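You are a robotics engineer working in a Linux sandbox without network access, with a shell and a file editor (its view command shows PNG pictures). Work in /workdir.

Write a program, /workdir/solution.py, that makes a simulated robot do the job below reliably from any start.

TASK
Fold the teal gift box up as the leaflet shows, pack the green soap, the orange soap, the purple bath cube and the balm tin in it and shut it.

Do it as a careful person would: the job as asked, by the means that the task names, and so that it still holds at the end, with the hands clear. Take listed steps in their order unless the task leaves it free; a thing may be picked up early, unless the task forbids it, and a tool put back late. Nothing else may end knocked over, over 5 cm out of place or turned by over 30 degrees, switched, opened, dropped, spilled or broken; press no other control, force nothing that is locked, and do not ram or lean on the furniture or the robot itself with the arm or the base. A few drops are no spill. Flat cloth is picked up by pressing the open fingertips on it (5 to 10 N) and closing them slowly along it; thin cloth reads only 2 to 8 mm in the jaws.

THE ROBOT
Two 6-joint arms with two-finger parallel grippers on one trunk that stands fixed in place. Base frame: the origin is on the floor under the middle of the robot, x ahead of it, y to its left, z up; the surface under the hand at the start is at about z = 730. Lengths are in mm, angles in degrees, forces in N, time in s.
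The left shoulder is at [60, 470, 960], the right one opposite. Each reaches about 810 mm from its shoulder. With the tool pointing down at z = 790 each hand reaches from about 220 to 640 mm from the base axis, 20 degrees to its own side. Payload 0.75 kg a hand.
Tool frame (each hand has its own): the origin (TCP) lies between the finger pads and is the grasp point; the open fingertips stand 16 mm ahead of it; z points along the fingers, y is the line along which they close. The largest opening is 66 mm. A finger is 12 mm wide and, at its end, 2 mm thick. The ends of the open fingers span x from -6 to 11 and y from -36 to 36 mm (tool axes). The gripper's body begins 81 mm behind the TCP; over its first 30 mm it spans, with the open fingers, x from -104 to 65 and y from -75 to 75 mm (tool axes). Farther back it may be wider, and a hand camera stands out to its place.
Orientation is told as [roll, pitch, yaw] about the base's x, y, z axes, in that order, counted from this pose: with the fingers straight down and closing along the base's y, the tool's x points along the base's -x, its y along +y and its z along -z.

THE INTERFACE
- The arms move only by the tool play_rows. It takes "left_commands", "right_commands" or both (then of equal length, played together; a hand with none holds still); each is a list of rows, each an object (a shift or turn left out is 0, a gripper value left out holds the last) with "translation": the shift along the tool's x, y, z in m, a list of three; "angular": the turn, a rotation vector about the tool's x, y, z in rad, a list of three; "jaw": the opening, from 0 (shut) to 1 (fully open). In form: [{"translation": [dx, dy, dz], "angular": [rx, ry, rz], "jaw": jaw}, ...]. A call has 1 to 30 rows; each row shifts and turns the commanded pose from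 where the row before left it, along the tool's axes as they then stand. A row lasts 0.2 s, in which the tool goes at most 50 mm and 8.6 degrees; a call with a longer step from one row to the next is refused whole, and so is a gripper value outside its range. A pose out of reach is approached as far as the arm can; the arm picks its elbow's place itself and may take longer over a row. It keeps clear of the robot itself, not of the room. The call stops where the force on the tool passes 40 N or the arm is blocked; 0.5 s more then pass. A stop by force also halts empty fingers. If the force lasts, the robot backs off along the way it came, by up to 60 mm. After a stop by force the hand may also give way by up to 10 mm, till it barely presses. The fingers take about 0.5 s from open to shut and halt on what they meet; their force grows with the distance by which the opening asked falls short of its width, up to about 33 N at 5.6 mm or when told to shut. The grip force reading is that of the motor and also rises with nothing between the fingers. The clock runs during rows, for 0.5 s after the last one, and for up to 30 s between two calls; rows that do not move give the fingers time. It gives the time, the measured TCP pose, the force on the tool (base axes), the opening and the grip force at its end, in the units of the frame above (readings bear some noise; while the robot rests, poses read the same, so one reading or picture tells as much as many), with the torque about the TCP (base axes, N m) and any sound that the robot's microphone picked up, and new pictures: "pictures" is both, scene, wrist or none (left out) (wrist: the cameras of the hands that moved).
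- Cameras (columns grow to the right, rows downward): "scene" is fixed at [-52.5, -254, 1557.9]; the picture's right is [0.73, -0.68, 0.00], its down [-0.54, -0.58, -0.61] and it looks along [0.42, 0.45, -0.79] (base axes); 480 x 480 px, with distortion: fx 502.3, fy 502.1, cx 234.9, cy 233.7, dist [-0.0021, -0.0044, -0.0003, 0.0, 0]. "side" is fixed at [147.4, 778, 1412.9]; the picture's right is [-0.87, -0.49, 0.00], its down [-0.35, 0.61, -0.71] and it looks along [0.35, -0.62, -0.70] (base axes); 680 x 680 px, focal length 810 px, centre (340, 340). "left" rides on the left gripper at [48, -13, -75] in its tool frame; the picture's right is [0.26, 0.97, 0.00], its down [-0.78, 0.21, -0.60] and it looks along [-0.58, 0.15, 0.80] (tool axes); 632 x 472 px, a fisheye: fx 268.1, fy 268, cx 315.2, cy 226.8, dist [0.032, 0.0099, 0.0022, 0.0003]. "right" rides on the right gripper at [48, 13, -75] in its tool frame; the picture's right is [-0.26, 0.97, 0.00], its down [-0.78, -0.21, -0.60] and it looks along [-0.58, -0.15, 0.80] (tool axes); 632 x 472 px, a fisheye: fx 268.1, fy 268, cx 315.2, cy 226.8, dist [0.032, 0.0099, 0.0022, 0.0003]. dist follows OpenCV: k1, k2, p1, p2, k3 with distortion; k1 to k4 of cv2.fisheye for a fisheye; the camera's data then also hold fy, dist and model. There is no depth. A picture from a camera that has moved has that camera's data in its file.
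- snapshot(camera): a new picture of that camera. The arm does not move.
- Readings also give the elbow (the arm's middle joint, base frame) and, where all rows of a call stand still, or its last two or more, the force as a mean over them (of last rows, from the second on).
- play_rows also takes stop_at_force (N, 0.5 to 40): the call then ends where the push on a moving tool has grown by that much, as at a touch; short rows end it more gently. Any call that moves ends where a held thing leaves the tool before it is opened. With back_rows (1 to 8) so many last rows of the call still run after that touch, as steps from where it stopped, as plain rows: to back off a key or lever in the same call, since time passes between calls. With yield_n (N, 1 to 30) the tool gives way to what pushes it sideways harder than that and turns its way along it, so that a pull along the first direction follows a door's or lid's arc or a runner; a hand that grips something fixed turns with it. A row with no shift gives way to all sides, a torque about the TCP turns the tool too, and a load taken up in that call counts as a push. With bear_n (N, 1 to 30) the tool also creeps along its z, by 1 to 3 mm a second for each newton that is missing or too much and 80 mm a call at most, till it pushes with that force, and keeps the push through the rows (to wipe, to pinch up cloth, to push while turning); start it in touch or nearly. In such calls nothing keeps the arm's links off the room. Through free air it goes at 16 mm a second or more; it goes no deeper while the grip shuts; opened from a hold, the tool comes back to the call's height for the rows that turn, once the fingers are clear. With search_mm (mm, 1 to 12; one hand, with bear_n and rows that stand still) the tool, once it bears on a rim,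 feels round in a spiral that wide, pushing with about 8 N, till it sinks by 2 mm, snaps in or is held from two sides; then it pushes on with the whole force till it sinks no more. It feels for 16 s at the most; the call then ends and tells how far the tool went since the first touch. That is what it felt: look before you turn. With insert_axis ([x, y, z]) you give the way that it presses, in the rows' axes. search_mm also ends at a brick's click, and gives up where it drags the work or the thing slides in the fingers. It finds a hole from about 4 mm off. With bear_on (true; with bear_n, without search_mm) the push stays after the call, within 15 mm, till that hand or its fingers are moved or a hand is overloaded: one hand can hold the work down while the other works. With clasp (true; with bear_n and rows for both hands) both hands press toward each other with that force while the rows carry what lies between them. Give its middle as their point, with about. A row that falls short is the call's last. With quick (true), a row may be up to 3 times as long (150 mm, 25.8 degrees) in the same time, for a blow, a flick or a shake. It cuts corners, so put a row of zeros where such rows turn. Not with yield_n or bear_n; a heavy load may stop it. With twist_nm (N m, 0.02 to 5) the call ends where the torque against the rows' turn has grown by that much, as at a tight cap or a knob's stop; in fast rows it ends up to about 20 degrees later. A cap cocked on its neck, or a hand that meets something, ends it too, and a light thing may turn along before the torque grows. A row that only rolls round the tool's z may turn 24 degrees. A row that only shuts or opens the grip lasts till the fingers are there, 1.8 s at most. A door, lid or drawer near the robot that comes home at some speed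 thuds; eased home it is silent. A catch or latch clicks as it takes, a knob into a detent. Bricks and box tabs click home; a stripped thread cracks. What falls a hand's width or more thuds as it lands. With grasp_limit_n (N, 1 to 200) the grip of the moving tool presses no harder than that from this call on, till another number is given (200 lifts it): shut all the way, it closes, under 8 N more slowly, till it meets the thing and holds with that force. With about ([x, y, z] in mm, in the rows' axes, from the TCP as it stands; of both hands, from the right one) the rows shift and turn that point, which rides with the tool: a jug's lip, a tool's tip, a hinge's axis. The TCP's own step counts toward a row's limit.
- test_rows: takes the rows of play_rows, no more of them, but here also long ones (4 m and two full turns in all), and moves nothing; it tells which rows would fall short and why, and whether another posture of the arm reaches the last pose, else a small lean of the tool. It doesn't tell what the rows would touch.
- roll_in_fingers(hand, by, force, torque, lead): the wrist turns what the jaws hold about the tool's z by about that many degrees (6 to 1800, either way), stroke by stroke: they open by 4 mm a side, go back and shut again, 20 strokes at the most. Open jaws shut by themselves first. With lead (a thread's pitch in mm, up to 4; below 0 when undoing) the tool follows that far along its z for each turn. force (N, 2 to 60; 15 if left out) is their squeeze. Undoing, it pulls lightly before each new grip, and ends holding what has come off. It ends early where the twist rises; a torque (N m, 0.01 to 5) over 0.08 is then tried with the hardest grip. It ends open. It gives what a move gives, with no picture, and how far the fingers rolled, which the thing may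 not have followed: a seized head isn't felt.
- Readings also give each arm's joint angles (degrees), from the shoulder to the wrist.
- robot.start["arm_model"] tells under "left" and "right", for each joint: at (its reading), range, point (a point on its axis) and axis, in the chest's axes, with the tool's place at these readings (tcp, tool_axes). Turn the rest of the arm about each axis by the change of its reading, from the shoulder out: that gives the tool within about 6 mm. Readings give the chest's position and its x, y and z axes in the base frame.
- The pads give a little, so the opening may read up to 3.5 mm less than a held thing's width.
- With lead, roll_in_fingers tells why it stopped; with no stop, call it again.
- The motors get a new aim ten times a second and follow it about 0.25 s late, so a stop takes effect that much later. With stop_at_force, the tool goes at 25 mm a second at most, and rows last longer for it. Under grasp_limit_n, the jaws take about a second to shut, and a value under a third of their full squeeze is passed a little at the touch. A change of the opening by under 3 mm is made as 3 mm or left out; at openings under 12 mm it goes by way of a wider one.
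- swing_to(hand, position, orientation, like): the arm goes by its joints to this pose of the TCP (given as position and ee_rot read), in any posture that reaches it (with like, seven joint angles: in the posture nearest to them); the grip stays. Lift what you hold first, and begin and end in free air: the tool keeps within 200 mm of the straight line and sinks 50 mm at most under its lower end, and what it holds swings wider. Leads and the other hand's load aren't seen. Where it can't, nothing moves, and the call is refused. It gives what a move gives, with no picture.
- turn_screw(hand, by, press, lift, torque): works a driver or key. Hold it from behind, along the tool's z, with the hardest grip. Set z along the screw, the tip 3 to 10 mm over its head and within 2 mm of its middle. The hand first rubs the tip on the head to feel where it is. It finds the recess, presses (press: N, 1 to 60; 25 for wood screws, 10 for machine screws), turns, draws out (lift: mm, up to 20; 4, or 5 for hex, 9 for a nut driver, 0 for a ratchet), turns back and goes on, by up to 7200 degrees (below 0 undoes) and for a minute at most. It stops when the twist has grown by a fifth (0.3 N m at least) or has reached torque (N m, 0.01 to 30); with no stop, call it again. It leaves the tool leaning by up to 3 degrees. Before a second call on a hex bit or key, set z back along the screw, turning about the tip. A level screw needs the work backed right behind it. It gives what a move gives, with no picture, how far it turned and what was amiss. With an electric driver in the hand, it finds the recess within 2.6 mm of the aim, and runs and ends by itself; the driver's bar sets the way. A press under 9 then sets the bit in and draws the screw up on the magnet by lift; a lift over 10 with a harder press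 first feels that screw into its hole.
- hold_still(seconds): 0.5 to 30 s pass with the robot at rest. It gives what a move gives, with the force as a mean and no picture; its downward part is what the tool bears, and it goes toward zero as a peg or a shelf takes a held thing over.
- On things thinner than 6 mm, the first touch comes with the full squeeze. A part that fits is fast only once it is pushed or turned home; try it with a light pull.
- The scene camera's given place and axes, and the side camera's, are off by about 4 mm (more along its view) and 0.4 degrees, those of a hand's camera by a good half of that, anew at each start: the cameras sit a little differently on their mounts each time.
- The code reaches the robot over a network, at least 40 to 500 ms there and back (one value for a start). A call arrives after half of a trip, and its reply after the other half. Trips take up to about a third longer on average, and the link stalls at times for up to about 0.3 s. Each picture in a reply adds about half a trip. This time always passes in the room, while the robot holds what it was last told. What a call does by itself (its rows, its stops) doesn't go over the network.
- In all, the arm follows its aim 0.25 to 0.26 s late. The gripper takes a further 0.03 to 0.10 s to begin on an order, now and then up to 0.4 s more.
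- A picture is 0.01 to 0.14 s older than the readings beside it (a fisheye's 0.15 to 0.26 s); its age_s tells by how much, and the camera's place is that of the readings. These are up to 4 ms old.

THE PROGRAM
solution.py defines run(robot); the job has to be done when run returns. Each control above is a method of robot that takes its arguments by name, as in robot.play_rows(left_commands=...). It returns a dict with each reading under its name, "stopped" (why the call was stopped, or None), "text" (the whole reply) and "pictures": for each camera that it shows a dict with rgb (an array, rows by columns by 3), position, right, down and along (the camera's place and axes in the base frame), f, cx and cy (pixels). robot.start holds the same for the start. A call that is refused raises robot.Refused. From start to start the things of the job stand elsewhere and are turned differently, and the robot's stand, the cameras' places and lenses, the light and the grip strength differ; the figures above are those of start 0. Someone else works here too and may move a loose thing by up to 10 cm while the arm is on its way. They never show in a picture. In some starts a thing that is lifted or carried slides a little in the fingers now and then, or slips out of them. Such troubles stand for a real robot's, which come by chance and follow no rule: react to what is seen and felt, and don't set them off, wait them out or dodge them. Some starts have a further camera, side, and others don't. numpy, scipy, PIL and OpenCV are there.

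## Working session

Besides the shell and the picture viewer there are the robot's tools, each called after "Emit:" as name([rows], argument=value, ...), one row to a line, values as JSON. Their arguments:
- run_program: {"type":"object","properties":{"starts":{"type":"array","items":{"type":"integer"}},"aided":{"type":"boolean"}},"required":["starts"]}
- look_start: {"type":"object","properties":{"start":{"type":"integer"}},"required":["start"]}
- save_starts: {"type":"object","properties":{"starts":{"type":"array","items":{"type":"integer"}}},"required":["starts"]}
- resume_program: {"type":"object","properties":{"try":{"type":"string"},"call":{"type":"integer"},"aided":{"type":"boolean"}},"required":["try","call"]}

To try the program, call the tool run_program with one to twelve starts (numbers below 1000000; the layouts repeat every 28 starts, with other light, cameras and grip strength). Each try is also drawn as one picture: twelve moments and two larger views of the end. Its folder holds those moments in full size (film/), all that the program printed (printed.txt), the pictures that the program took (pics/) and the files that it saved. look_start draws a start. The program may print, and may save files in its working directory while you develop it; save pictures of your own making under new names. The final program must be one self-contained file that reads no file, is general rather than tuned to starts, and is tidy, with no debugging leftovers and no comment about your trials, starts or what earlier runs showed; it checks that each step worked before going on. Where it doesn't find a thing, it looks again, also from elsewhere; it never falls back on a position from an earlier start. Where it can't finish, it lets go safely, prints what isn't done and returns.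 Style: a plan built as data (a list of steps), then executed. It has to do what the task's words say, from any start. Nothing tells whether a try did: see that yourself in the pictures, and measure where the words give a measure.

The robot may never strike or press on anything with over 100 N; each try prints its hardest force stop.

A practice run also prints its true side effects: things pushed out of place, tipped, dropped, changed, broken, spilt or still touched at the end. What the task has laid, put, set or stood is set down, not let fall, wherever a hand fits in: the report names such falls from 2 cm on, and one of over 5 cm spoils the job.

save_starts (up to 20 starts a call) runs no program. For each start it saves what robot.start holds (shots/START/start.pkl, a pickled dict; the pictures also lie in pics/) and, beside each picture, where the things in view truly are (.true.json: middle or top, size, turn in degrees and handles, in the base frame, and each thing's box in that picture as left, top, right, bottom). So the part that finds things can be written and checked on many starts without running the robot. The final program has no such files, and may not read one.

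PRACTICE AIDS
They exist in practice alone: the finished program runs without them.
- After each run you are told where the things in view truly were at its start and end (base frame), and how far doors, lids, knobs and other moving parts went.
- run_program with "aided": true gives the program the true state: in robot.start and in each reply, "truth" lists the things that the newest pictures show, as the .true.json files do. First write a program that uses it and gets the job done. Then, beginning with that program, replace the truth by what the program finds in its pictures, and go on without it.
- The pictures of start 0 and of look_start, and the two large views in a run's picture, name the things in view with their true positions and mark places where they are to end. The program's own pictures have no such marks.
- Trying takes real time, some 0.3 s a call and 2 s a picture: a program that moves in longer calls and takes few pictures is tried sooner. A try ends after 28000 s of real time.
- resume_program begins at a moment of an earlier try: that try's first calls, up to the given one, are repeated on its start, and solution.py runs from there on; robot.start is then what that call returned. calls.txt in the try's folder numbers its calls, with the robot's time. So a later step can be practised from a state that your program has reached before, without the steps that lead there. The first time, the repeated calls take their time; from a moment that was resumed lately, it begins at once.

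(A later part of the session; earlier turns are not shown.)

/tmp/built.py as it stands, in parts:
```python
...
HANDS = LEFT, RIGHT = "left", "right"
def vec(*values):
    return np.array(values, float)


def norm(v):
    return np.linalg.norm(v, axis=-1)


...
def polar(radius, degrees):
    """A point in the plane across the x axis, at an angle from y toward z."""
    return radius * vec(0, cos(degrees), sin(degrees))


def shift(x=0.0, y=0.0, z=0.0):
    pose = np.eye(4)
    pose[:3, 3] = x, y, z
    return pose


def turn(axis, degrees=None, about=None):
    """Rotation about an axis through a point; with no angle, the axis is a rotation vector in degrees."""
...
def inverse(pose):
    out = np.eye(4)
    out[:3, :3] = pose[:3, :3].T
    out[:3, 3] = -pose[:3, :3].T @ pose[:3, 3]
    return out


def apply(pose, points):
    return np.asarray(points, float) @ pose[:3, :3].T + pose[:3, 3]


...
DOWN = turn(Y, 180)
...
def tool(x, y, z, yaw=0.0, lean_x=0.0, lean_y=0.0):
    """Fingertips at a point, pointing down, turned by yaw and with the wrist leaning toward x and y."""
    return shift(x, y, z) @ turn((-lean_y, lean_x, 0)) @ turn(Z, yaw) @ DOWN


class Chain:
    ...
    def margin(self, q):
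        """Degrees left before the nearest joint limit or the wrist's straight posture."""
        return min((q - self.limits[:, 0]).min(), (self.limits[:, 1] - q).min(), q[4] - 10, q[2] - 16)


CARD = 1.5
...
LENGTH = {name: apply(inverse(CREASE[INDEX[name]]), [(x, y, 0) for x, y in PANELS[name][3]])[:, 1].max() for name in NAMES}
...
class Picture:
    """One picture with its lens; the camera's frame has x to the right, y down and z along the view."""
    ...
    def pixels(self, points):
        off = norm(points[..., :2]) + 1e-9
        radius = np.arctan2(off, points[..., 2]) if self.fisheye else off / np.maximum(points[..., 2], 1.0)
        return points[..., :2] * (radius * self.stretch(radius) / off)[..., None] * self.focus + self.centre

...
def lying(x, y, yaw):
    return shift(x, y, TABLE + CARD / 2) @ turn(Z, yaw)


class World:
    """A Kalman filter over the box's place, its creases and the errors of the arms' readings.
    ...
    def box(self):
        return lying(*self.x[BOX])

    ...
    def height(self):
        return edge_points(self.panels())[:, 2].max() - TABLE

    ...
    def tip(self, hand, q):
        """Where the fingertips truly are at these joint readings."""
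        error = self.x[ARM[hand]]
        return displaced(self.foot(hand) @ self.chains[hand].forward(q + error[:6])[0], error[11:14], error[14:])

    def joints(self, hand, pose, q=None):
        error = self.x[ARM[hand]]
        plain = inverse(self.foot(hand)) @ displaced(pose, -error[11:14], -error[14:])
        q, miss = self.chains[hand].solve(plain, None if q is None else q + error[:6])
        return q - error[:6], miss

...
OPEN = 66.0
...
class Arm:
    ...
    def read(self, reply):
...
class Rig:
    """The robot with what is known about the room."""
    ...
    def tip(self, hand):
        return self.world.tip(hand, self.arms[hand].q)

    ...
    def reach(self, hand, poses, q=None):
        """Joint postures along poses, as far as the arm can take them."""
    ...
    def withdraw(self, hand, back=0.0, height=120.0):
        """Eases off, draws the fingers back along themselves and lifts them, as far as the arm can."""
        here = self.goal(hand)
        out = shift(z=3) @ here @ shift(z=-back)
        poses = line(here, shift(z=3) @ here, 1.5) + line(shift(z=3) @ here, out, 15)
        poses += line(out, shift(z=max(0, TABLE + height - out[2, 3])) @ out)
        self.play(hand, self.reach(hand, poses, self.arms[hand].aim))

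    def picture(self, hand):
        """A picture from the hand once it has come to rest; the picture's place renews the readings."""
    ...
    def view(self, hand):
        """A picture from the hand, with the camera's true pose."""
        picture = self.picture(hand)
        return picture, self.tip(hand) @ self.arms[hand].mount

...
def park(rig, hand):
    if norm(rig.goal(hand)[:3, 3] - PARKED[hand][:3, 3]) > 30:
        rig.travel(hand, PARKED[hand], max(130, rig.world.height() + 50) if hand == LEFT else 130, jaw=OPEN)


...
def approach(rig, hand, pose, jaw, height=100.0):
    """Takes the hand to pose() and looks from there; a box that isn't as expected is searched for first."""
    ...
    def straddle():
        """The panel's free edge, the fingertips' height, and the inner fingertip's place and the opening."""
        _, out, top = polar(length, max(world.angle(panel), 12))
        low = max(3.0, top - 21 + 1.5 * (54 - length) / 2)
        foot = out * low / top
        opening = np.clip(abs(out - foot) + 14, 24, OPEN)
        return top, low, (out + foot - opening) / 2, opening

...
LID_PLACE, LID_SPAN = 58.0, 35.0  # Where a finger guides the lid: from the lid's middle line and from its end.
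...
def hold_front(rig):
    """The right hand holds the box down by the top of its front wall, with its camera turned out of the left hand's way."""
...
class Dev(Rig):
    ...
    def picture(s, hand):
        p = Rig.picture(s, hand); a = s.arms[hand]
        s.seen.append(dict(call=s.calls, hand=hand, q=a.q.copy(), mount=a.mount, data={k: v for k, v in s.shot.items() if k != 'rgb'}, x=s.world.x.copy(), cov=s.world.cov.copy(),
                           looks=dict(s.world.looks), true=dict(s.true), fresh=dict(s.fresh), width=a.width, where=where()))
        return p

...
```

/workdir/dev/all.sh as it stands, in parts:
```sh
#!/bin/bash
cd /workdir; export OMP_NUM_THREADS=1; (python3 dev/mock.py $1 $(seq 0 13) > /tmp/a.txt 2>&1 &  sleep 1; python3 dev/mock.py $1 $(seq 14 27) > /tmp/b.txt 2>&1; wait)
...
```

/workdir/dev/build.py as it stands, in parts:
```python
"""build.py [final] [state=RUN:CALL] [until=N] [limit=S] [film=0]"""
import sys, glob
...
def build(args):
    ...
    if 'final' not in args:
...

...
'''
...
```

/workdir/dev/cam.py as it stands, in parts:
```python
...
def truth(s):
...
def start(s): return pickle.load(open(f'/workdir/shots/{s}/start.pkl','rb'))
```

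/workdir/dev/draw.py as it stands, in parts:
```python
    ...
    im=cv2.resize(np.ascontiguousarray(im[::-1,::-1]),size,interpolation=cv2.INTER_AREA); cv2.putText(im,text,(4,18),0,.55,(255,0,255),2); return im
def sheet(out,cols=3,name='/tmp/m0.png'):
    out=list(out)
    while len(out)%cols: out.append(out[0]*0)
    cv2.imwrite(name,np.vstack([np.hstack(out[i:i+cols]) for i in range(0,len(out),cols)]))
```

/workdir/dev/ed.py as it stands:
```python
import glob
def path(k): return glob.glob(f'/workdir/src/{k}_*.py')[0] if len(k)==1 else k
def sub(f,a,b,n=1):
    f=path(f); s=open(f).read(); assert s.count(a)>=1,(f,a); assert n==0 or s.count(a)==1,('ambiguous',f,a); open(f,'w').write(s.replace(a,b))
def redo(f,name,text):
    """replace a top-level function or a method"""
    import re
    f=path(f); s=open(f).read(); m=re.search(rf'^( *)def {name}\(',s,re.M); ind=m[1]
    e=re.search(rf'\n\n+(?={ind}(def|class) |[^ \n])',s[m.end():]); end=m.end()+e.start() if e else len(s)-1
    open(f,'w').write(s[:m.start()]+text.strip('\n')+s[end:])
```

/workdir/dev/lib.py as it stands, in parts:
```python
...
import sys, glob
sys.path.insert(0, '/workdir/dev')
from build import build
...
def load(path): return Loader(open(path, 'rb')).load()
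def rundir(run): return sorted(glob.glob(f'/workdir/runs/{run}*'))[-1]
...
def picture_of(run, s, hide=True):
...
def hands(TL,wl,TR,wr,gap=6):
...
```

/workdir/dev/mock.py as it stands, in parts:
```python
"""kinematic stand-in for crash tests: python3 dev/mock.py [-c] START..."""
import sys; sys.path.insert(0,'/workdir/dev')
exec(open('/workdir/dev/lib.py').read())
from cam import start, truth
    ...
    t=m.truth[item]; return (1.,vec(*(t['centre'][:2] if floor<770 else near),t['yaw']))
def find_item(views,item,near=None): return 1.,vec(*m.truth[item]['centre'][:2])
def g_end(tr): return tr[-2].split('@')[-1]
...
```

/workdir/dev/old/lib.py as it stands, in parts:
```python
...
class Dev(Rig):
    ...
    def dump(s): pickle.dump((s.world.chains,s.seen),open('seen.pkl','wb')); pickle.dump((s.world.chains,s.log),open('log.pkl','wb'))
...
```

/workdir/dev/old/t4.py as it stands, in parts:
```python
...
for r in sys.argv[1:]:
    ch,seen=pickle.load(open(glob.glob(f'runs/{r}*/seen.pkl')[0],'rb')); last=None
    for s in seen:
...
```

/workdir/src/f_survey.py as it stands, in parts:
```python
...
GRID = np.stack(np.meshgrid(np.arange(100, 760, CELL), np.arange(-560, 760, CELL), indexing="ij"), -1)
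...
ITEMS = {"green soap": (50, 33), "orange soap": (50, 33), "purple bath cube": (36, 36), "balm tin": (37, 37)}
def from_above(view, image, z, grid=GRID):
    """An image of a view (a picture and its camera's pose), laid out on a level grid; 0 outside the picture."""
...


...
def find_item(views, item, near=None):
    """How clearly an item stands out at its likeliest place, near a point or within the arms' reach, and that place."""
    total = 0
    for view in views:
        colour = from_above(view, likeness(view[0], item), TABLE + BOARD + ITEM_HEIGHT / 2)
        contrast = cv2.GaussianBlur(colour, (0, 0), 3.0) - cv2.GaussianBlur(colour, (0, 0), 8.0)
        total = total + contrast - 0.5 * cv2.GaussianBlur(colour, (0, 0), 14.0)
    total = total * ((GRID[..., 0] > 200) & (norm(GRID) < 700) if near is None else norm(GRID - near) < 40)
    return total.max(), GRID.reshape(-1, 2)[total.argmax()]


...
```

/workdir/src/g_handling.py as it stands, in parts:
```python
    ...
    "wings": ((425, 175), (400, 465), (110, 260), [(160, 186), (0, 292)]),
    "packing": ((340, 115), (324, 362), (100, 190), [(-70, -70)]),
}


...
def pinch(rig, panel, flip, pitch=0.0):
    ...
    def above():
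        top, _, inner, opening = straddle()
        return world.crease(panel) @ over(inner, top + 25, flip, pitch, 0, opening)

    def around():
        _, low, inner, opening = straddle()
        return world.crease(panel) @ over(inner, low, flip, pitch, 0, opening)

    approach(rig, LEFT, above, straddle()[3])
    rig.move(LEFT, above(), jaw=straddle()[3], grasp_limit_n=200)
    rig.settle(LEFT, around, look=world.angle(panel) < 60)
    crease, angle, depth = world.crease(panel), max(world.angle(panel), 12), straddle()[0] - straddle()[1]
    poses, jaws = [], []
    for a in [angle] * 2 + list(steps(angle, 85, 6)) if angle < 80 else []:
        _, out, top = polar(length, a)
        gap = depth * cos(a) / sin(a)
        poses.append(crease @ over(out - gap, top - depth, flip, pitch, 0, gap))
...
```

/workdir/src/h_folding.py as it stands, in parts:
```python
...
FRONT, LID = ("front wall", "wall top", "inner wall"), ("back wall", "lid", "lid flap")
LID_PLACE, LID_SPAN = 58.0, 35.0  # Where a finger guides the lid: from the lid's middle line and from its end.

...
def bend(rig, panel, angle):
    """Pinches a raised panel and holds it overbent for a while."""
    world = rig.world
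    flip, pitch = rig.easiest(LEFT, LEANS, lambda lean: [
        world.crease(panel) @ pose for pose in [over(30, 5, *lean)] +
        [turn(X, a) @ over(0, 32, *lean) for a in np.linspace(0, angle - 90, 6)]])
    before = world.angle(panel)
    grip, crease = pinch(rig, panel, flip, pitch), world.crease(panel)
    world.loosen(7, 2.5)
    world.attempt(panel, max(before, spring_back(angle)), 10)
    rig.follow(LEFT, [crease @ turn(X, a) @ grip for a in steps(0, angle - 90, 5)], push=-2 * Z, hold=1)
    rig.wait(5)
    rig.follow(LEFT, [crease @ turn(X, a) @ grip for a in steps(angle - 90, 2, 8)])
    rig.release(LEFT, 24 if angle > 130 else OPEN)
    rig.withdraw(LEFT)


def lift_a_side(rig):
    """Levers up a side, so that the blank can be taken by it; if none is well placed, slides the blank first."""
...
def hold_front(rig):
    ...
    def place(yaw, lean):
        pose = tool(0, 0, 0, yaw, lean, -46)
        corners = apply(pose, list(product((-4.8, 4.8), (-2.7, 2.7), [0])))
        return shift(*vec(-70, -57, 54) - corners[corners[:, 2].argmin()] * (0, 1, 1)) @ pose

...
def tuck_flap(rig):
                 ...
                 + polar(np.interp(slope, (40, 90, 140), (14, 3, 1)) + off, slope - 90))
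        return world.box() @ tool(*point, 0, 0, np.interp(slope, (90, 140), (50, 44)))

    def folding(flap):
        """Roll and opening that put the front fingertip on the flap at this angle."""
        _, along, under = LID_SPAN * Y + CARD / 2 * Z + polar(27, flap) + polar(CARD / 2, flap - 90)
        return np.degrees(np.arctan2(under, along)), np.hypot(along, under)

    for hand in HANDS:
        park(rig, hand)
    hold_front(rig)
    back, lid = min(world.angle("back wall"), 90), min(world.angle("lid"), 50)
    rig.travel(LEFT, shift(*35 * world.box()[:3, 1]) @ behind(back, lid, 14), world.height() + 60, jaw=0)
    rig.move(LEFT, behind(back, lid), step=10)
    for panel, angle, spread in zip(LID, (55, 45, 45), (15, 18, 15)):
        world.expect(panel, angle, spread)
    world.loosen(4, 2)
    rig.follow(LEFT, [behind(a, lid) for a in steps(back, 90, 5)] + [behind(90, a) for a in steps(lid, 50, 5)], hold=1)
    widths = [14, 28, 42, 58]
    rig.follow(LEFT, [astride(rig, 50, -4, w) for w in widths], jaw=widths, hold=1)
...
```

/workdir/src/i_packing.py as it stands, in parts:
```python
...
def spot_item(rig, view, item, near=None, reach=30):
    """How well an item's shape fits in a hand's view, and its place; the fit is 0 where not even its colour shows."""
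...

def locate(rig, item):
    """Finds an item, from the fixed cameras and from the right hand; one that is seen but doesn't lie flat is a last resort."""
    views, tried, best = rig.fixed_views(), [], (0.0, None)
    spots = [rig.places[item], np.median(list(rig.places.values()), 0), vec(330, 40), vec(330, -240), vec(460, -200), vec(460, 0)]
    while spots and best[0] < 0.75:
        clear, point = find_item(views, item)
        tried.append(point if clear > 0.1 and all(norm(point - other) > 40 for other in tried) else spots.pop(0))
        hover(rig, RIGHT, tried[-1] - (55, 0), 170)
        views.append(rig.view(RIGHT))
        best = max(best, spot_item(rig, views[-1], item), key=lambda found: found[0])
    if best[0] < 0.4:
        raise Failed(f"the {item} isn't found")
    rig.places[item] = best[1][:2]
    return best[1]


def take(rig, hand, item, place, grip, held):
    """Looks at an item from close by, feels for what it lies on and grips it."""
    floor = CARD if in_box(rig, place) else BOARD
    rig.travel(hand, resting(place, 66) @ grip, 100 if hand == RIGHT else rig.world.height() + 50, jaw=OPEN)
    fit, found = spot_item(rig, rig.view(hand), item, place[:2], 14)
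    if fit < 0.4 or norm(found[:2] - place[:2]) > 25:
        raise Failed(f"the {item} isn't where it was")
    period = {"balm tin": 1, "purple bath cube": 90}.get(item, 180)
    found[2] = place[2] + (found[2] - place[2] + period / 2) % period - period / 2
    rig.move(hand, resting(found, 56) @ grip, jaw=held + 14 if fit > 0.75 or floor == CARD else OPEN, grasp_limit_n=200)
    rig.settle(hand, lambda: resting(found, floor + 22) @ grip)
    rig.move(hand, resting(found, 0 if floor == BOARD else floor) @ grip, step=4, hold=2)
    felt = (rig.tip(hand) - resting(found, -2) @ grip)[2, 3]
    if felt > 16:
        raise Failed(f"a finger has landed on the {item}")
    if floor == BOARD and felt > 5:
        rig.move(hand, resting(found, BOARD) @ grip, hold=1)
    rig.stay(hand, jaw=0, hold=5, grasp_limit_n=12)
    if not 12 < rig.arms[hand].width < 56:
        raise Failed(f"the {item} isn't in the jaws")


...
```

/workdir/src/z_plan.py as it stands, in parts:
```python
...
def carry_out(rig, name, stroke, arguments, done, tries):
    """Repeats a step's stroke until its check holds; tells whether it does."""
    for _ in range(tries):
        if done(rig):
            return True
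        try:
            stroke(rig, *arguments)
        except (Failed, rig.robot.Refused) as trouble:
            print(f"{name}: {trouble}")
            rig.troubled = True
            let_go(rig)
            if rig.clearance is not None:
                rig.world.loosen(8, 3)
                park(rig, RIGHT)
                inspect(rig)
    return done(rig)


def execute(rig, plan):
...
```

```bash
cd /workdir; cat > /tmp/sp.py <<'E'
import sys; sys.path.insert(0,'/workdir/dev')
exec(open('/workdir/dev/lib.py').read())
import types
tiles=[]
for run in ('043_start3','043_start4','043_start5','043_start13'):
    ch,seen=load(rundir(run)+'/seen.pkl'); n=0
    for j,s in enumerate(seen):
        if 'pack' not in s['where'] and 'locate' not in s['where']: continue
        w=World(ch); w.x=s['x']; g=types.SimpleNamespace(world=w); p=picture_of(run,s); view=(p,w.tip(s['hand'],s['q'])@s['mount']); out=[]
        for item in ITEMS:
            if item not in s['true']: continue
            clear,pt=find_item([view],item); c=s['true'][item][0]
            if norm(pt-c[:2])<30 or clear<.1 or (run=='043_start4' and s['call']>760): continue
            fit,pl=spot_item(g,view,item)
            if fit>.6:
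                u=p.pixels(apply(inverse(view[1]),(*pt,750))); im=cv2.getRectSubPix(p.rgb[...,::-1].astype(np.uint8).copy(),(160,160),(float(u[0]),float(u[1]))); im=cv2.resize(im,(200,200))
                cv2.putText(im,f"{item[0]} {clear:.2f} {fit:.2f} {run[9:]}",(2,14),0,.5,(0,0,255),2); cv2.circle(im,(100,100),3,(0,0,255),1); tiles.append(im)
tiles=tiles[:32]
while len(tiles)%8: tiles.append(tiles[0]*0)
cv2.imwrite('/tmp/m0.png',np.vstack([np.hstack(tiles[i:i+8]) for i in range(0,len(tiles),8)]))
E
python3 /tmp/sp.py
```

```text
(no output)
```

View /tmp/m0.png

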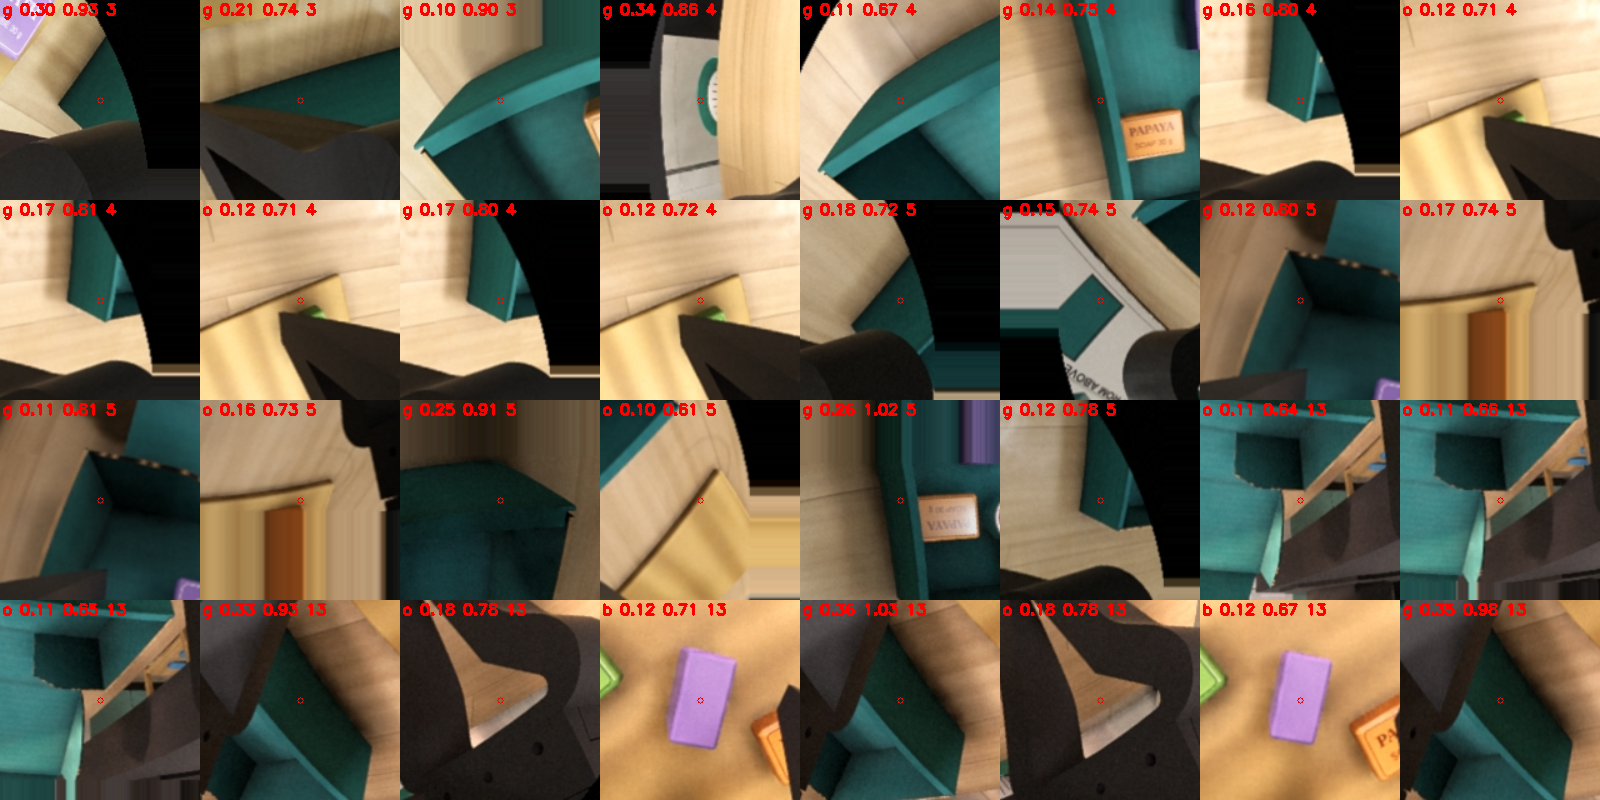

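```bash
cd /workdir; cat > /tmp/col.py <<'E'
import sys; sys.path.insert(0,'/workdir/dev')
exec(open('/workdir/dev/lib.py').read())
from cam import start, truth
V=[]
for run in ('043_start3','043_start4','043_start5','043_start13','043_start25'):
    ch,seen=load(rundir(run)+'/seen.pkl'); 
    for j,s in enumerate(seen):
        if 'pack' not in s['where'] and 'locate' not in s['where']: continue
        if run in('043_start4','043_start25') and s['call']>(760 if run[-1]=='4' else 716): continue
        w=World(ch); w.x=s['x']; p=picture_of(run,s)
        V.append((run[9:]+'_'+str(s['call']),[(p,w.tip(s['hand'],s['q'])@s['mount'])],{k:s['true'][k][0] for k in ITEMS if k in s['true']},set(s['fresh']),s['x']))
for n in range(28):
    st=start(n); t=truth(n); ps=[Picture(d) for k,d in st['pictures'].items() if k not in HANDS]
    V.append((f'f{n}',[(p,p.pose) for p in ps],{k:t[k]['centre'] for k in ITEMS},set(ITEMS),None))
pickle.dump([(a,[(p.__dict__,c) for p,c in v],t,f,x) for a,v,t,f,x in V],open('/tmp/views.pkl','wb'))
E
python3 /tmp/col.py; cat > /tmp/col2.py <<'E'
import sys; sys.path.insert(0,'/workdir/dev')
exec(open('/workdir/dev/lib.py').read())
def P(d): p=Picture.__new__(Picture); p.__dict__=d; return p
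V=[(a,[(P(p),c) for p,c in v],t,f,x) for a,v,t,f,x in pickle.load(open('/tmp/views.pkl','rb'))]
if __name__=='__main__':
  for item in list(ITEMS)+['wood']:
    rows=[]
    for a,vs,t,f,x in V:
        if item not in f and item!='wood': continue
        for v in vs:
            rgb=v[0].rgb; ch=rgb/(rgb.sum(2,keepdims=True)+30); m=(v[0].card<-.9)&(ch[...,0]>ch[...,2]+.05); wood=np.median(ch[m],0)
            if item=='wood': rows.append((*wood,*np.percentile((ch[...,0]-ch[...,1])[m],[90,98]),0)); continue
            c=vec(*t[item]); g=c[:2]+np.stack(np.meshgrid(*[np.arange(-12,13.)]*2),-1)
            s=np.dstack([from_above(v,rgb[...,k].copy(),c[2]+9,g) for k in range(3)]).reshape(-1,3); s=np.median(s,0)
            if s.sum()>150: rows.append((*s/(s.sum()+30),*(s/(s.sum()+30)-wood)))
    r=np.array(rows); print(item,len(r))
    for q in (5,25,50,75,95): print('  ',q,np.percentile(np.c_[r[:,0]-r[:,1],r[:,1]-r[:,2],r[:,0]-r[:,2],r[:,3]-r[:,4],r[:,3],r[:,4]],q,0).round(2).tolist())
E
python3 /tmp/col2.py
```

```text
green soap 110
   5 [-0.11999999731779099, 0.09000000357627869, 0.05000000074505806, -0.17000000178813934, -0.07999999821186066, 0.029999999329447746]
   25 [-0.10000000149011612, 0.17000000178813934, 0.09000000357627869, -0.15000000596046448, -0.05999999865889549, 0.07000000029802322]
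   50 [-0.09000000357627869, 0.20000000298023224, 0.10999999940395355, -0.12999999523162842, -0.05000000074505806, 0.07999999821186066]
   75 [-0.07000000029802322, 0.20999999344348907, 0.11999999731779099, -0.10999999940395355, -0.03999999910593033, 0.09000000357627869]
   95 [-0.019999999552965164, 0.23000000417232513, 0.1599999964237213, -0.07000000029802322, -0.029999999329447746, 0.10000000149011612]
orange soap 111
   5 [0.0, 0.019999999552965164, 0.019999999552965164, -0.029999999329447746, -0.029999999329447746, -0.019999999552965164]
   25 [0.07999999821186066, 0.11999999731779099, 0.20000000298023224, 0.029999999329447746, 0.03999999910593033, -0.009999999776482582]
   50 [0.11999999731779099, 0.15000000596046448, 0.25999999046325684, 0.07000000029802322, 0.07000000029802322, 0.0]
   75 [0.15000000596046448, 0.17000000178813934, 0.3199999928474426, 0.10000000149011612, 0.09000000357627869, 0.009999999776482582]
   95 [0.1899999976158142, 0.18000000715255737, 0.3700000047683716, 0.14000000059604645, 0.11999999731779099, 0.019999999552965164]
purple bath cube 115
   5 [0.029999999329447746, -0.15000000596046448, -0.07999999821186066, -0.009999999776482582, -0.07000000029802322, -0.07999999821186066]
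   25 [0.05000000074505806, -0.11999999731779099, -0.05999999865889549, 0.0, -0.05999999865889549, -0.07000000029802322]
   50 [0.05999999865889549, -0.10000000149011612, -0.03999999910593033, 0.009999999776482582, -0.05000000074505806, -0.05999999865889549]
   75 [0.07000000029802322, -0.07999999821186066, -0.029999999329447746, 0.009999999776482582, -0.03999999910593033, -0.05000000074505806]
   95 [0.09000000357627869, -0.03999999910593033, -0.0, 0.029999999329447746, -0.029999999329447746, -0.029999999329447746]
balm tin 112
   5 [0.10000000149011612, -0.019999999552965164, 0.17000000178813934, 0.05000000074505806, 0.029999999329447746, -0.14000000059604645]
   25 [0.20000000298023224, -0.009999999776482582, 0.20000000298023224, 0.15000000596046448, 0.07999999821186066, -0.11999999731779099]
   50 [0.25999999046325684, -0.009999999776482582, 0.25999999046325684, 0.2199999988079071, 0.11999999731779099, -0.10000000149011612]
   75 [0.30000001192092896, 0.009999999776482582, 0.30000001192092896, 0.25, 0.12999999523162842, -0.07999999821186066]
   95 [0.3700000047683716, 0.05999999865889549, 0.36000001430511475, 0.3100000023841858, 0.17000000178813934, -0.029999999329447746]
wood 143
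   5 [0.03, 0.06, 0.09, -0.24, 0.06, 0.08]
   25 [0.04, 0.06, 0.1, -0.06, 0.06, 0.09]
   50 [0.05, 0.07, 0.12, -0.03, 0.07, 0.11]
   75 [0.06, 0.08, 0.13, -0.02, 0.09, 0.15]
   95 [0.08, 0.09, 0.16, -0.02, 0.11, 0.33]
```

```bash
cd /workdir; python3 - <<'E'
import sys; sys.path.insert(0,'dev')
from ed import *
redo('f','likeness','''
def likeness(picture, item):
    """How much each pixel has of an item's colour; reds count by what they have beyond the table's wood."""
    smooth = cv2.GaussianBlur(picture.rgb, (0, 0), 0.8)
    red, green, blue = np.moveaxis(smooth / (smooth.sum(2, keepdims=True) + 30), 2, 0)
    wood = (picture.card < -0.9) & (red > blue + 0.05)
    ruddy = red - green - (np.median((red - green)[wood]) if wood.sum() > 2000 else 0.05)
    colour = {
        "green soap": np.minimum(green - red + 0.01, 1.5 * (red - blue)) / 0.09,
        "orange soap": np.minimum(ruddy - 0.025, 2 * (green - blue) - 0.14) / 0.1 * (smooth[..., 0] > 70),
        "purple bath cube": np.minimum(blue - green - 0.01, 5 * (red - green + 0.02)) / 0.09,
        "balm tin": (ruddy - 3 * np.maximum(green - blue, 0) - 0.02) / 0.15,
    }[item]
    return np.clip(colour, 0, 1).astype(np.float32)
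''')
E
cat > /tmp/sp2.py <<'E'
exec(open('/tmp/col2.py').read().split("if __name__")[0])
import types
R={}
for a,vs,t,f,x in V:
    for item in t:
        clear,pt=find_item(vs,item); near=norm(pt-t[item][:2])<25; fit=0
        if x is not None and clear>.04:
            w=World({}); w.x=x; fit,pl=spot_item(types.SimpleNamespace(world=w),vs[0],item,reach=16)
        R.setdefault((item[0],'fix' if x is None else 'hand',bool(near)),[]).append((clear,fit,a))
        if a.startswith('13_8') and item[0]=='p' and int(a[3:])>837: print(a,round(clear,2),round(fit,2),near,end='; ')
print()
for k in sorted(R):
    r=R[k]; print(*k,len(r),'clear',np.histogram([x[0] for x in r],[-1,.03,.06,.1,.15,.2,2])[0],*(['fit',np.histogram([x[1] for x in r],[-1,.01,.5,.6,.75,.9,1.1,3])[0]] if k[1]=='hand' else [[x[2] for x in r] if not k[2] else '']))
E
python3 /tmp/sp2.py
```

```text
13_847 0.41 1.07 True; 13_851 0.46 1.24 True; 13_865 0.42 1.11 True; 13_869 0.45 1.18 True; 13_883 0.42 1.09 True; 13_887 0.46 1.23 True; 
b fix True 28 clear [ 0  0  0  0  0 28] 
b hand False 23 clear [23  0  0  0  0  0] fit [23  0  0  0  0  0  0]
b hand True 64 clear [ 0  0  0  1  1 62] fit [ 0  0  0  1  0  2 61]
g fix True 28 clear [ 0  0  0  0  0 28] 
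g hand False 20 clear [ 4 10  5  0  0  1] fit [14  2  3  0  0  0  1]
g hand True 67 clear [ 0  0  2  2  1 62] fit [ 0  0  0  4  3 13 47]
o fix False 3 clear [0 0 0 0 0 3] ['f10', 'f25', 'f26']
o fix True 25 clear [ 0  0  0  0  0 25] 
o hand False 18 clear [3 4 8 3 0 0] fit [7 4 1 6 0 0 0]
o hand True 69 clear [ 0  0  9  5 11 44] fit [ 0  0  0  9  9 15 36]
p fix True 28 clear [ 0  0  0  0  0 28] 
p hand False 19 clear [18  1  0  0  0  0] fit [19  0  0  0  0  0  0]
p hand True 68 clear [ 0  0  1  2  2 63] fit [ 0  0  1  3  1  6 57]
```

```bash
cd /workdir; cat > /tmp/sp3.py <<'E'
exec(open('/tmp/col2.py').read().split("if __name__")[0])
out=[]
for a,vs,t,f,x in V:
    if a in('f10','f25','f26'):
        clear,pt=find_item(vs,'orange soap'); print(a,clear,pt,t['orange soap'],find_item(vs,'orange soap',vec(*t['orange soap'][:2])),len(vs))
        p,c=vs[0]; im=p.rgb[...,::-1].astype(np.uint8).copy(); u=p.pixels(apply(inverse(c),(*pt,747))); cv2.circle(im,(int(u[0]),int(u[1])),14,(255,0,0),2); out.append(cv2.resize(im,(530,530)))
cv2.imwrite('/tmp/m0.png',np.hstack(out))
E
python3 /tmp/sp3.py
```

```text
f10 0.35172808 [ 408. -308.] [430.0, -320.0, 747.0] (np.float32(0.35172808), array([ 408., -308.])) 2
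f25 0.6925559 [480.  16.] [473.0, -10.0, 747.0] (np.float32(0.6925559), array([480.,  16.])) 2
f26 0.24595425 [ 392. -164.] [399.0, -131.0, 747.0] (np.float32(0.24595425), array([ 392., -164.])) 2
```

View /tmp/m0.png

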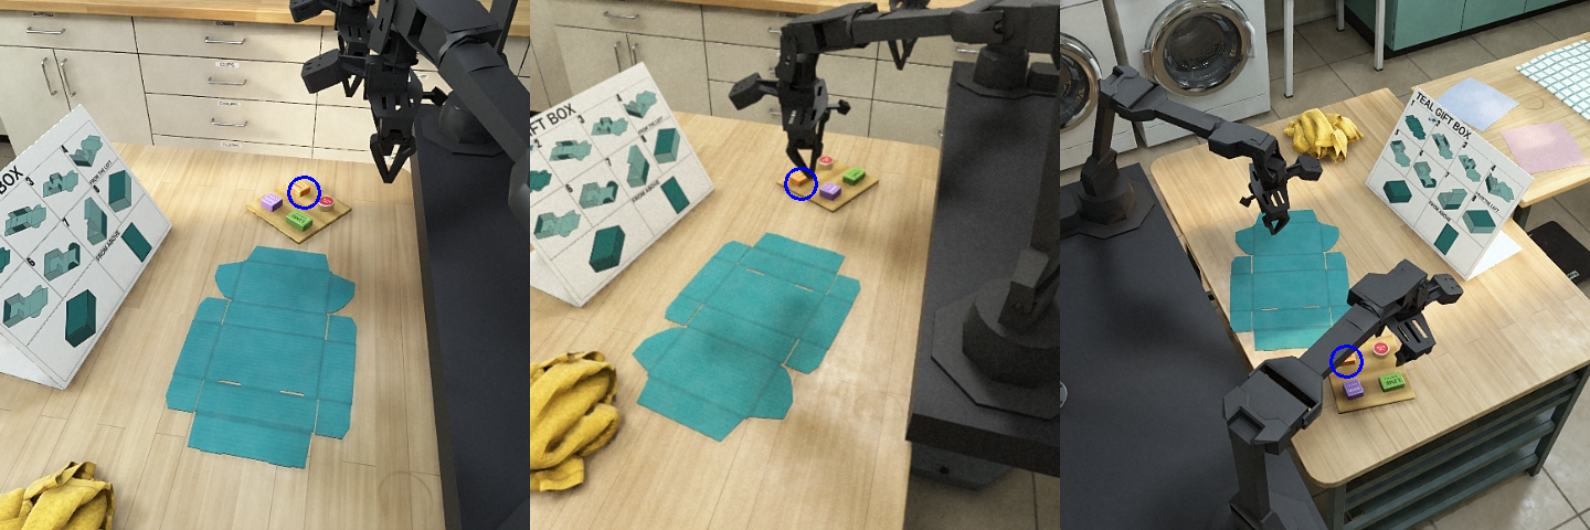

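```bash
cd /workdir; python3 - <<'E'
import sys; sys.path.insert(0,'dev')
from ed import *
sub('i','if best[0] < 0.4:','if best[0] < 0.66:')
sub('i','if fit < 0.4 or norm','if fit < 0.6 or norm')
sub('i','jaw=held + 14 if fit > 0.75 or floor == CARD else OPEN','jaw=held + 14 if fit > 0.85 or floor == CARD else OPEN')
sub('f','GRID[..., 0] > 200','GRID[..., 0] > 215')
sub('dev/mock.py',"def find_item(views,item,near=None)","def from_above(view,image,z,grid=GRID,plain=from_above): return plain(view,image,z,grid)\ndef find_item(views,item,near=None)")
sub('dev/mock.py',"def from_above(view,image,z,grid=GRID,plain=from_above): return plain(view,image,z,grid)\n","")
E
export OMP_NUM_THREADS=1; time python3 dev/mock.py -c 0
```

```text
0 The box is folded, packed and shut.
   t 1103 cpu 49 strokes 32 carries 4 l30 l16 l0 r18 @ 341 115 -0
    near ('l', 'stand_up>bend', 'rs') (3, 'rail')
    near ('r', 'fold_front>roll_over', 'iw') (0, 'f1_36')
    near ('r', 'fold_front>press_tabs', 'iw') (2, 'f1_50')
    near ('l', 'stand_up>bend', 'table') (-2, 'rail')
    near ('l', 'stand_up>bend', 'rlw') (2, 'rail')
    near ('l', 'raise_back', 'flap') (0, 'f1_50')
    near ('l', 'shut_lid>tuck_flap', 'flap') (0, 'f-1_36')
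    near ('l', 'shut_lid>tuck_flap', 'lid') (0, 'f1_66')
    near ('l', 'shut_lid>tuck_flap', 'rail') (-7, 'stalk')
    near ('r', 'shut_lid>tuck_flap>withdraw', 'rail') (-8, 'stalk')
    near ('l', 'shut_lid>withdraw', 'flap') (0, 'rail')
real	0m50.421s
user	0m48.853s
sys	0m0.701s
```

```bash
cd /workdir; cat > /tmp/hl.py <<'E'
import sys; sys.path.insert(0,'/workdir/dev')
exec(open('/workdir/dev/lib.py').read())
from cam import start, truth
class R:
    def __init__(s,n): s.start=start(n)
g=Rig(R(0)); w=g.world
def place(yaw, lean, x=-70):
    pose = tool(0, 0, 0, yaw, lean, -46)
    corners = apply(pose, list(product((-4.8, 4.8), (-2.7, 2.7), [0])))
    return shift(*vec(x, -57, 54) - corners[corners[:, 2].argmin()] * (0, 1, 1)) @ pose
def ast(lid,roll,opening,px,pitch):
    point = vec(px, 59.6, 53.9) + polar(LENGTH["lid"] - LID_SPAN, 90 + lid) + polar(CARD / 2, lid)
    return shift(*point) @ turn(X, lid + roll - 90) @ shift(y=-opening / 2) @ turn(Y,pitch)@ DOWN
for yaw,lean in product((167,205,90,230),(3,10,17)):
    out=[]
    for bx,by in ((328,105),(340,115),(358,115),(340,150),(330,185),(358,185)):
        w.x[:3]=bx,by,0; q=g.reach(RIGHT,[w.box()@shift(*way)@place(yaw,lean) for way in ((0,0,42),(0,0,0),(0,-36,38))])
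        out.append(round(min(map(g.arms[RIGHT].chain.margin,q))) if len(q)==3 else '-')
    print(yaw,lean,out,[min(hands(ast(l,46,35,px,p),35,shift(*way)@place(yaw,lean,x),0)[0] for l in (50,73) for way in((0,0,0),(0,-18,20),(0,-36,38))) for px,p,x in((58,0,-70),(64,0,-76),(62,10,-74))])
for p in (0,10):
  print(p,[[round(g.arms[LEFT].chain.margin(w.joints(LEFT,lying(bx,by,0)@ast(l,r,35,62,p))[0])) for l,r in((50,-4),(73,46),(90,-4))] for bx,by in ((328,105),(340,115),(358,115),(340,150),(330,185),(358,185))])
E
python3 /tmp/hl.py
```

```text
167 3 ['-', '-', '-', 2, 12, 15] [15, 27, 41]
167 10 ['-', '-', '-', 7, 15, 17] [1, 13, 27]
167 17 ['-', 4, 6, 11, 17, 17] [-11, -1, 11]
205 3 ['-', '-', '-', '-', '-', '-'] [2, 13, 24]
205 10 ['-', '-', 19, '-', '-', 1] [-1, 4, 15]
205 17 ['-', 17, 16, 10, '-', '-'] [1, 1, 6]
90 3 ['-', 14, 15, 13, 13, 16] [-7, -5, 7]
90 10 [21, 22, 24, 22, 21, 19] [-6, -6, -5]
90 17 [29, 27, 26, 23, 19, 16] [-7, -6, -3]
230 3 ['-', '-', 15, '-', '-', 15] [-2, 9, 21]
230 10 ['-', '-', 23, '-', '-', 20] [-10, -1, 9]
230 17 ['-', 27, 26, 23, '-', 17] [-14, -8, 0]
0 [[29, 1, 28], [31, 2, 28], [33, 0, 26], [33, 13, 32], [34, 21, 37], [37, 17, 34]]
10 [[40, -6, 23], [39, 5, 23], [36, -16, 20], [41, 5, 27], [44, 16, 32], [41, 11, 29]]
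```

```bash
cd /workdir; python3 - <<'E'
import sys; sys.path.insert(0,'dev')
from ed import *
sub('h','LID_PLACE, LID_SPAN = 58.0, 35.0','LID_PLACE, LID_SPAN = 63.0, 36.0')
sub('h','vec(-70, -57, 54)','vec(-75, -57, 54)')
sub('h','''    for hand in HANDS:
        park(rig, hand)
    hold_front(rig)
    back, lid''','''    park(rig, RIGHT)
    make_room(rig, "shutting")
    park(rig, LEFT)
    hold_front(rig)
    back, lid''')
sub('g','''    "packing": ((340, 115), (324, 362), (100, 190), [(-70, -70)]),
''','''    "packing": ((340, 115), (324, 362), (100, 190), [(-70, -70)]),
    "shutting": ((342, 185), (325, 360), (168, 205), [(-70, -70)]),
''')
sub('g','''    rig.withdraw(LEFT)


def make_room''','''    rig.withdraw(LEFT, height=max(120, world.height() + 30))


def make_room''')
sub('g','''    approach(rig, LEFT, above, straddle()[3])''','''    approach(rig, LEFT, above, straddle()[3], max(100, world.height() + 30))''')
E
export OMP_NUM_THREADS=1; time dev/all.sh -c
```

```text
bash: dev/all.sh: Permission denied

real	0m0.004s
user	0m0.001s
sys	0m0.001s
```

```bash
cd /workdir; time bash dev/all.sh -c
```

```text
Still running in the background as job /tmp/bash_jobs.1000/ec399c6ac839 (pid 10466).
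```

```bash
cd /tmp/bash_jobs.1000/ec399c6ac839; cat rc 2>/dev/null; cat stdout stderr; ps aux | grep mock | head -3; wc -l /tmp/a.txt /tmp/b.txt
```

```text
0
0 OK    t 1130 cpu 51 strokes 32 carries 5 l30 l16 l0 r18 @ 341 183 0
1 OK    t 1170 cpu 55 strokes 34 carries 6 r13> l0 l0 r18> l0 r18 @ 341 183 0
2 OK    t 1177 cpu 55 strokes 34 carries 5 r13> l0 l7 r18> l0 r18 @ 341 183 0
3 OK    t 1189 cpu 59 strokes 35 carries 5 r13> l0 l16 r18> l0 r18 @ 341 183 0
4 OK    t 1143 cpu 61 strokes 34 carries 5 r13> l0 r30 r18> l0 r18 @ 341 183 0
5 OK    t 1159 cpu 65 strokes 34 carries 5 r13> l0 r30 r18> l0 r18 @ 341 183 0
6 OK    t 1163 cpu 64 strokes 34 carries 5 r13> l0 r30 r13> l0 r13 @ 341 183 0
7 OK    t 1153 cpu 59 strokes 34 carries 5 r13> l0 r30 r18> l0 r18 @ 341 183 0
8 OK    t 1127 cpu 56 strokes 33 carries 5 r13> l0 r30 l24 r18 @ 341 183 0
9 OK    t 1158 cpu 57 strokes 34 carries 5 r13> l0 r30 r18> l0 r18 @ 341 183 0
10 OK    t 1157 cpu 58 strokes 34 carries 5 r13> l0 r30 r18> l0 r18 @ 341 183 0
11 OK    t 1142 cpu 52 strokes 34 carries 5 r13> l0 r30 r18> l0 r18 @ 341 183 0
12 OK    t 1149 cpu 55 strokes 34 carries 5 r13> l0 r30 r18> l0 r13 @ 341 183 0
13 OK    t 1133 cpu 46 strokes 32 carries 6 l0 r30 l24 l9 @ 341 183 0
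14 OK    t 1165 cpu 57 strokes 34 carries 5 r13> l0 l21 r18> l0 r18 @ 341 183 0
15 OK    t 1155 cpu 54 strokes 34 carries 5 r13> l0 l18 r18> l0 r13 @ 341 183 0
16 OK    t 1189 cpu 57 strokes 34 carries 6 r16> l0 l13 r21> l0 r21 @ 341 183 0
17 OK    t 1129 cpu 56 strokes 33 carries 5 l30 r30 r18> l0 r18 @ 341 183 0
18 OK    t 1141 cpu 57 strokes 33 carries 5 l13 r30 r13> l0 r18 @ 341 183 0
19 OK    t 1131 cpu 59 strokes 32 carries 6 l9 r30 l9x r18 @ 341 183 0
20 OK    t 1128 cpu 64 strokes 33 carries 5 r13> l0 r30 l18 r18 @ 341 183 0
21 OK    t 1154 cpu 59 strokes 34 carries 5 r13> l0 r30 r18> l0 r13 @ 341 183 0
22 OK    t 1194 cpu 58 strokes 35 carries 5 r13> l0 l9 r13> l0 r16x @ 341 183 0
23 OK    t 1165 cpu 57 strokes 35 carries 5 r13> l0 r30 r13> l0 r13 @ 341 183 0
24 OK    t 1176 cpu 57 strokes 34 carries 6 r13> l0 l16 r18> l0 r18 @ 341 183 0
25 OK    t 1170 cpu 51 strokes 32 carries 7 l30 l0 l16x l13 @ 341 183 0
26 OK    t 1161 cpu 57 strokes 35 carries 5 r13> l0 r30 r18> l0 r18 @ 341 183 0
27 OK    t 1181 cpu 55 strokes 35 carries 5 r13> l0 r30 r18> l0 r18 @ 341 183 0
('l','raise_back','flap') 0 28
('l','shut_lid>tuck_flap','flap') 0 28
('l','shut_lid>tuck_flap','rlw') 0 28
('l','shut_lid>withdraw','flap') 0 28
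('l','stand_up>bend','rlw') 2 28
('l','stand_up>bend','rs') 3 14
('l','stand_up>bend','table') -2 28
('r','fold_front>press_tabs','iw') 2 28
('r','fold_front>roll_over','iw') 0 28

real	13m20.458s
user	25m51.644s
sys	0m12.419s
agent    10620  0.0  0.0   4320  2660 ?        S    09:11   0:00 grep mock
  148 /tmp/a.txt
  146 /tmp/b.txt
  294 total
```

```bash
cd /workdir; python3 dev/build.py limit=2600
```

```text
(no output)
```

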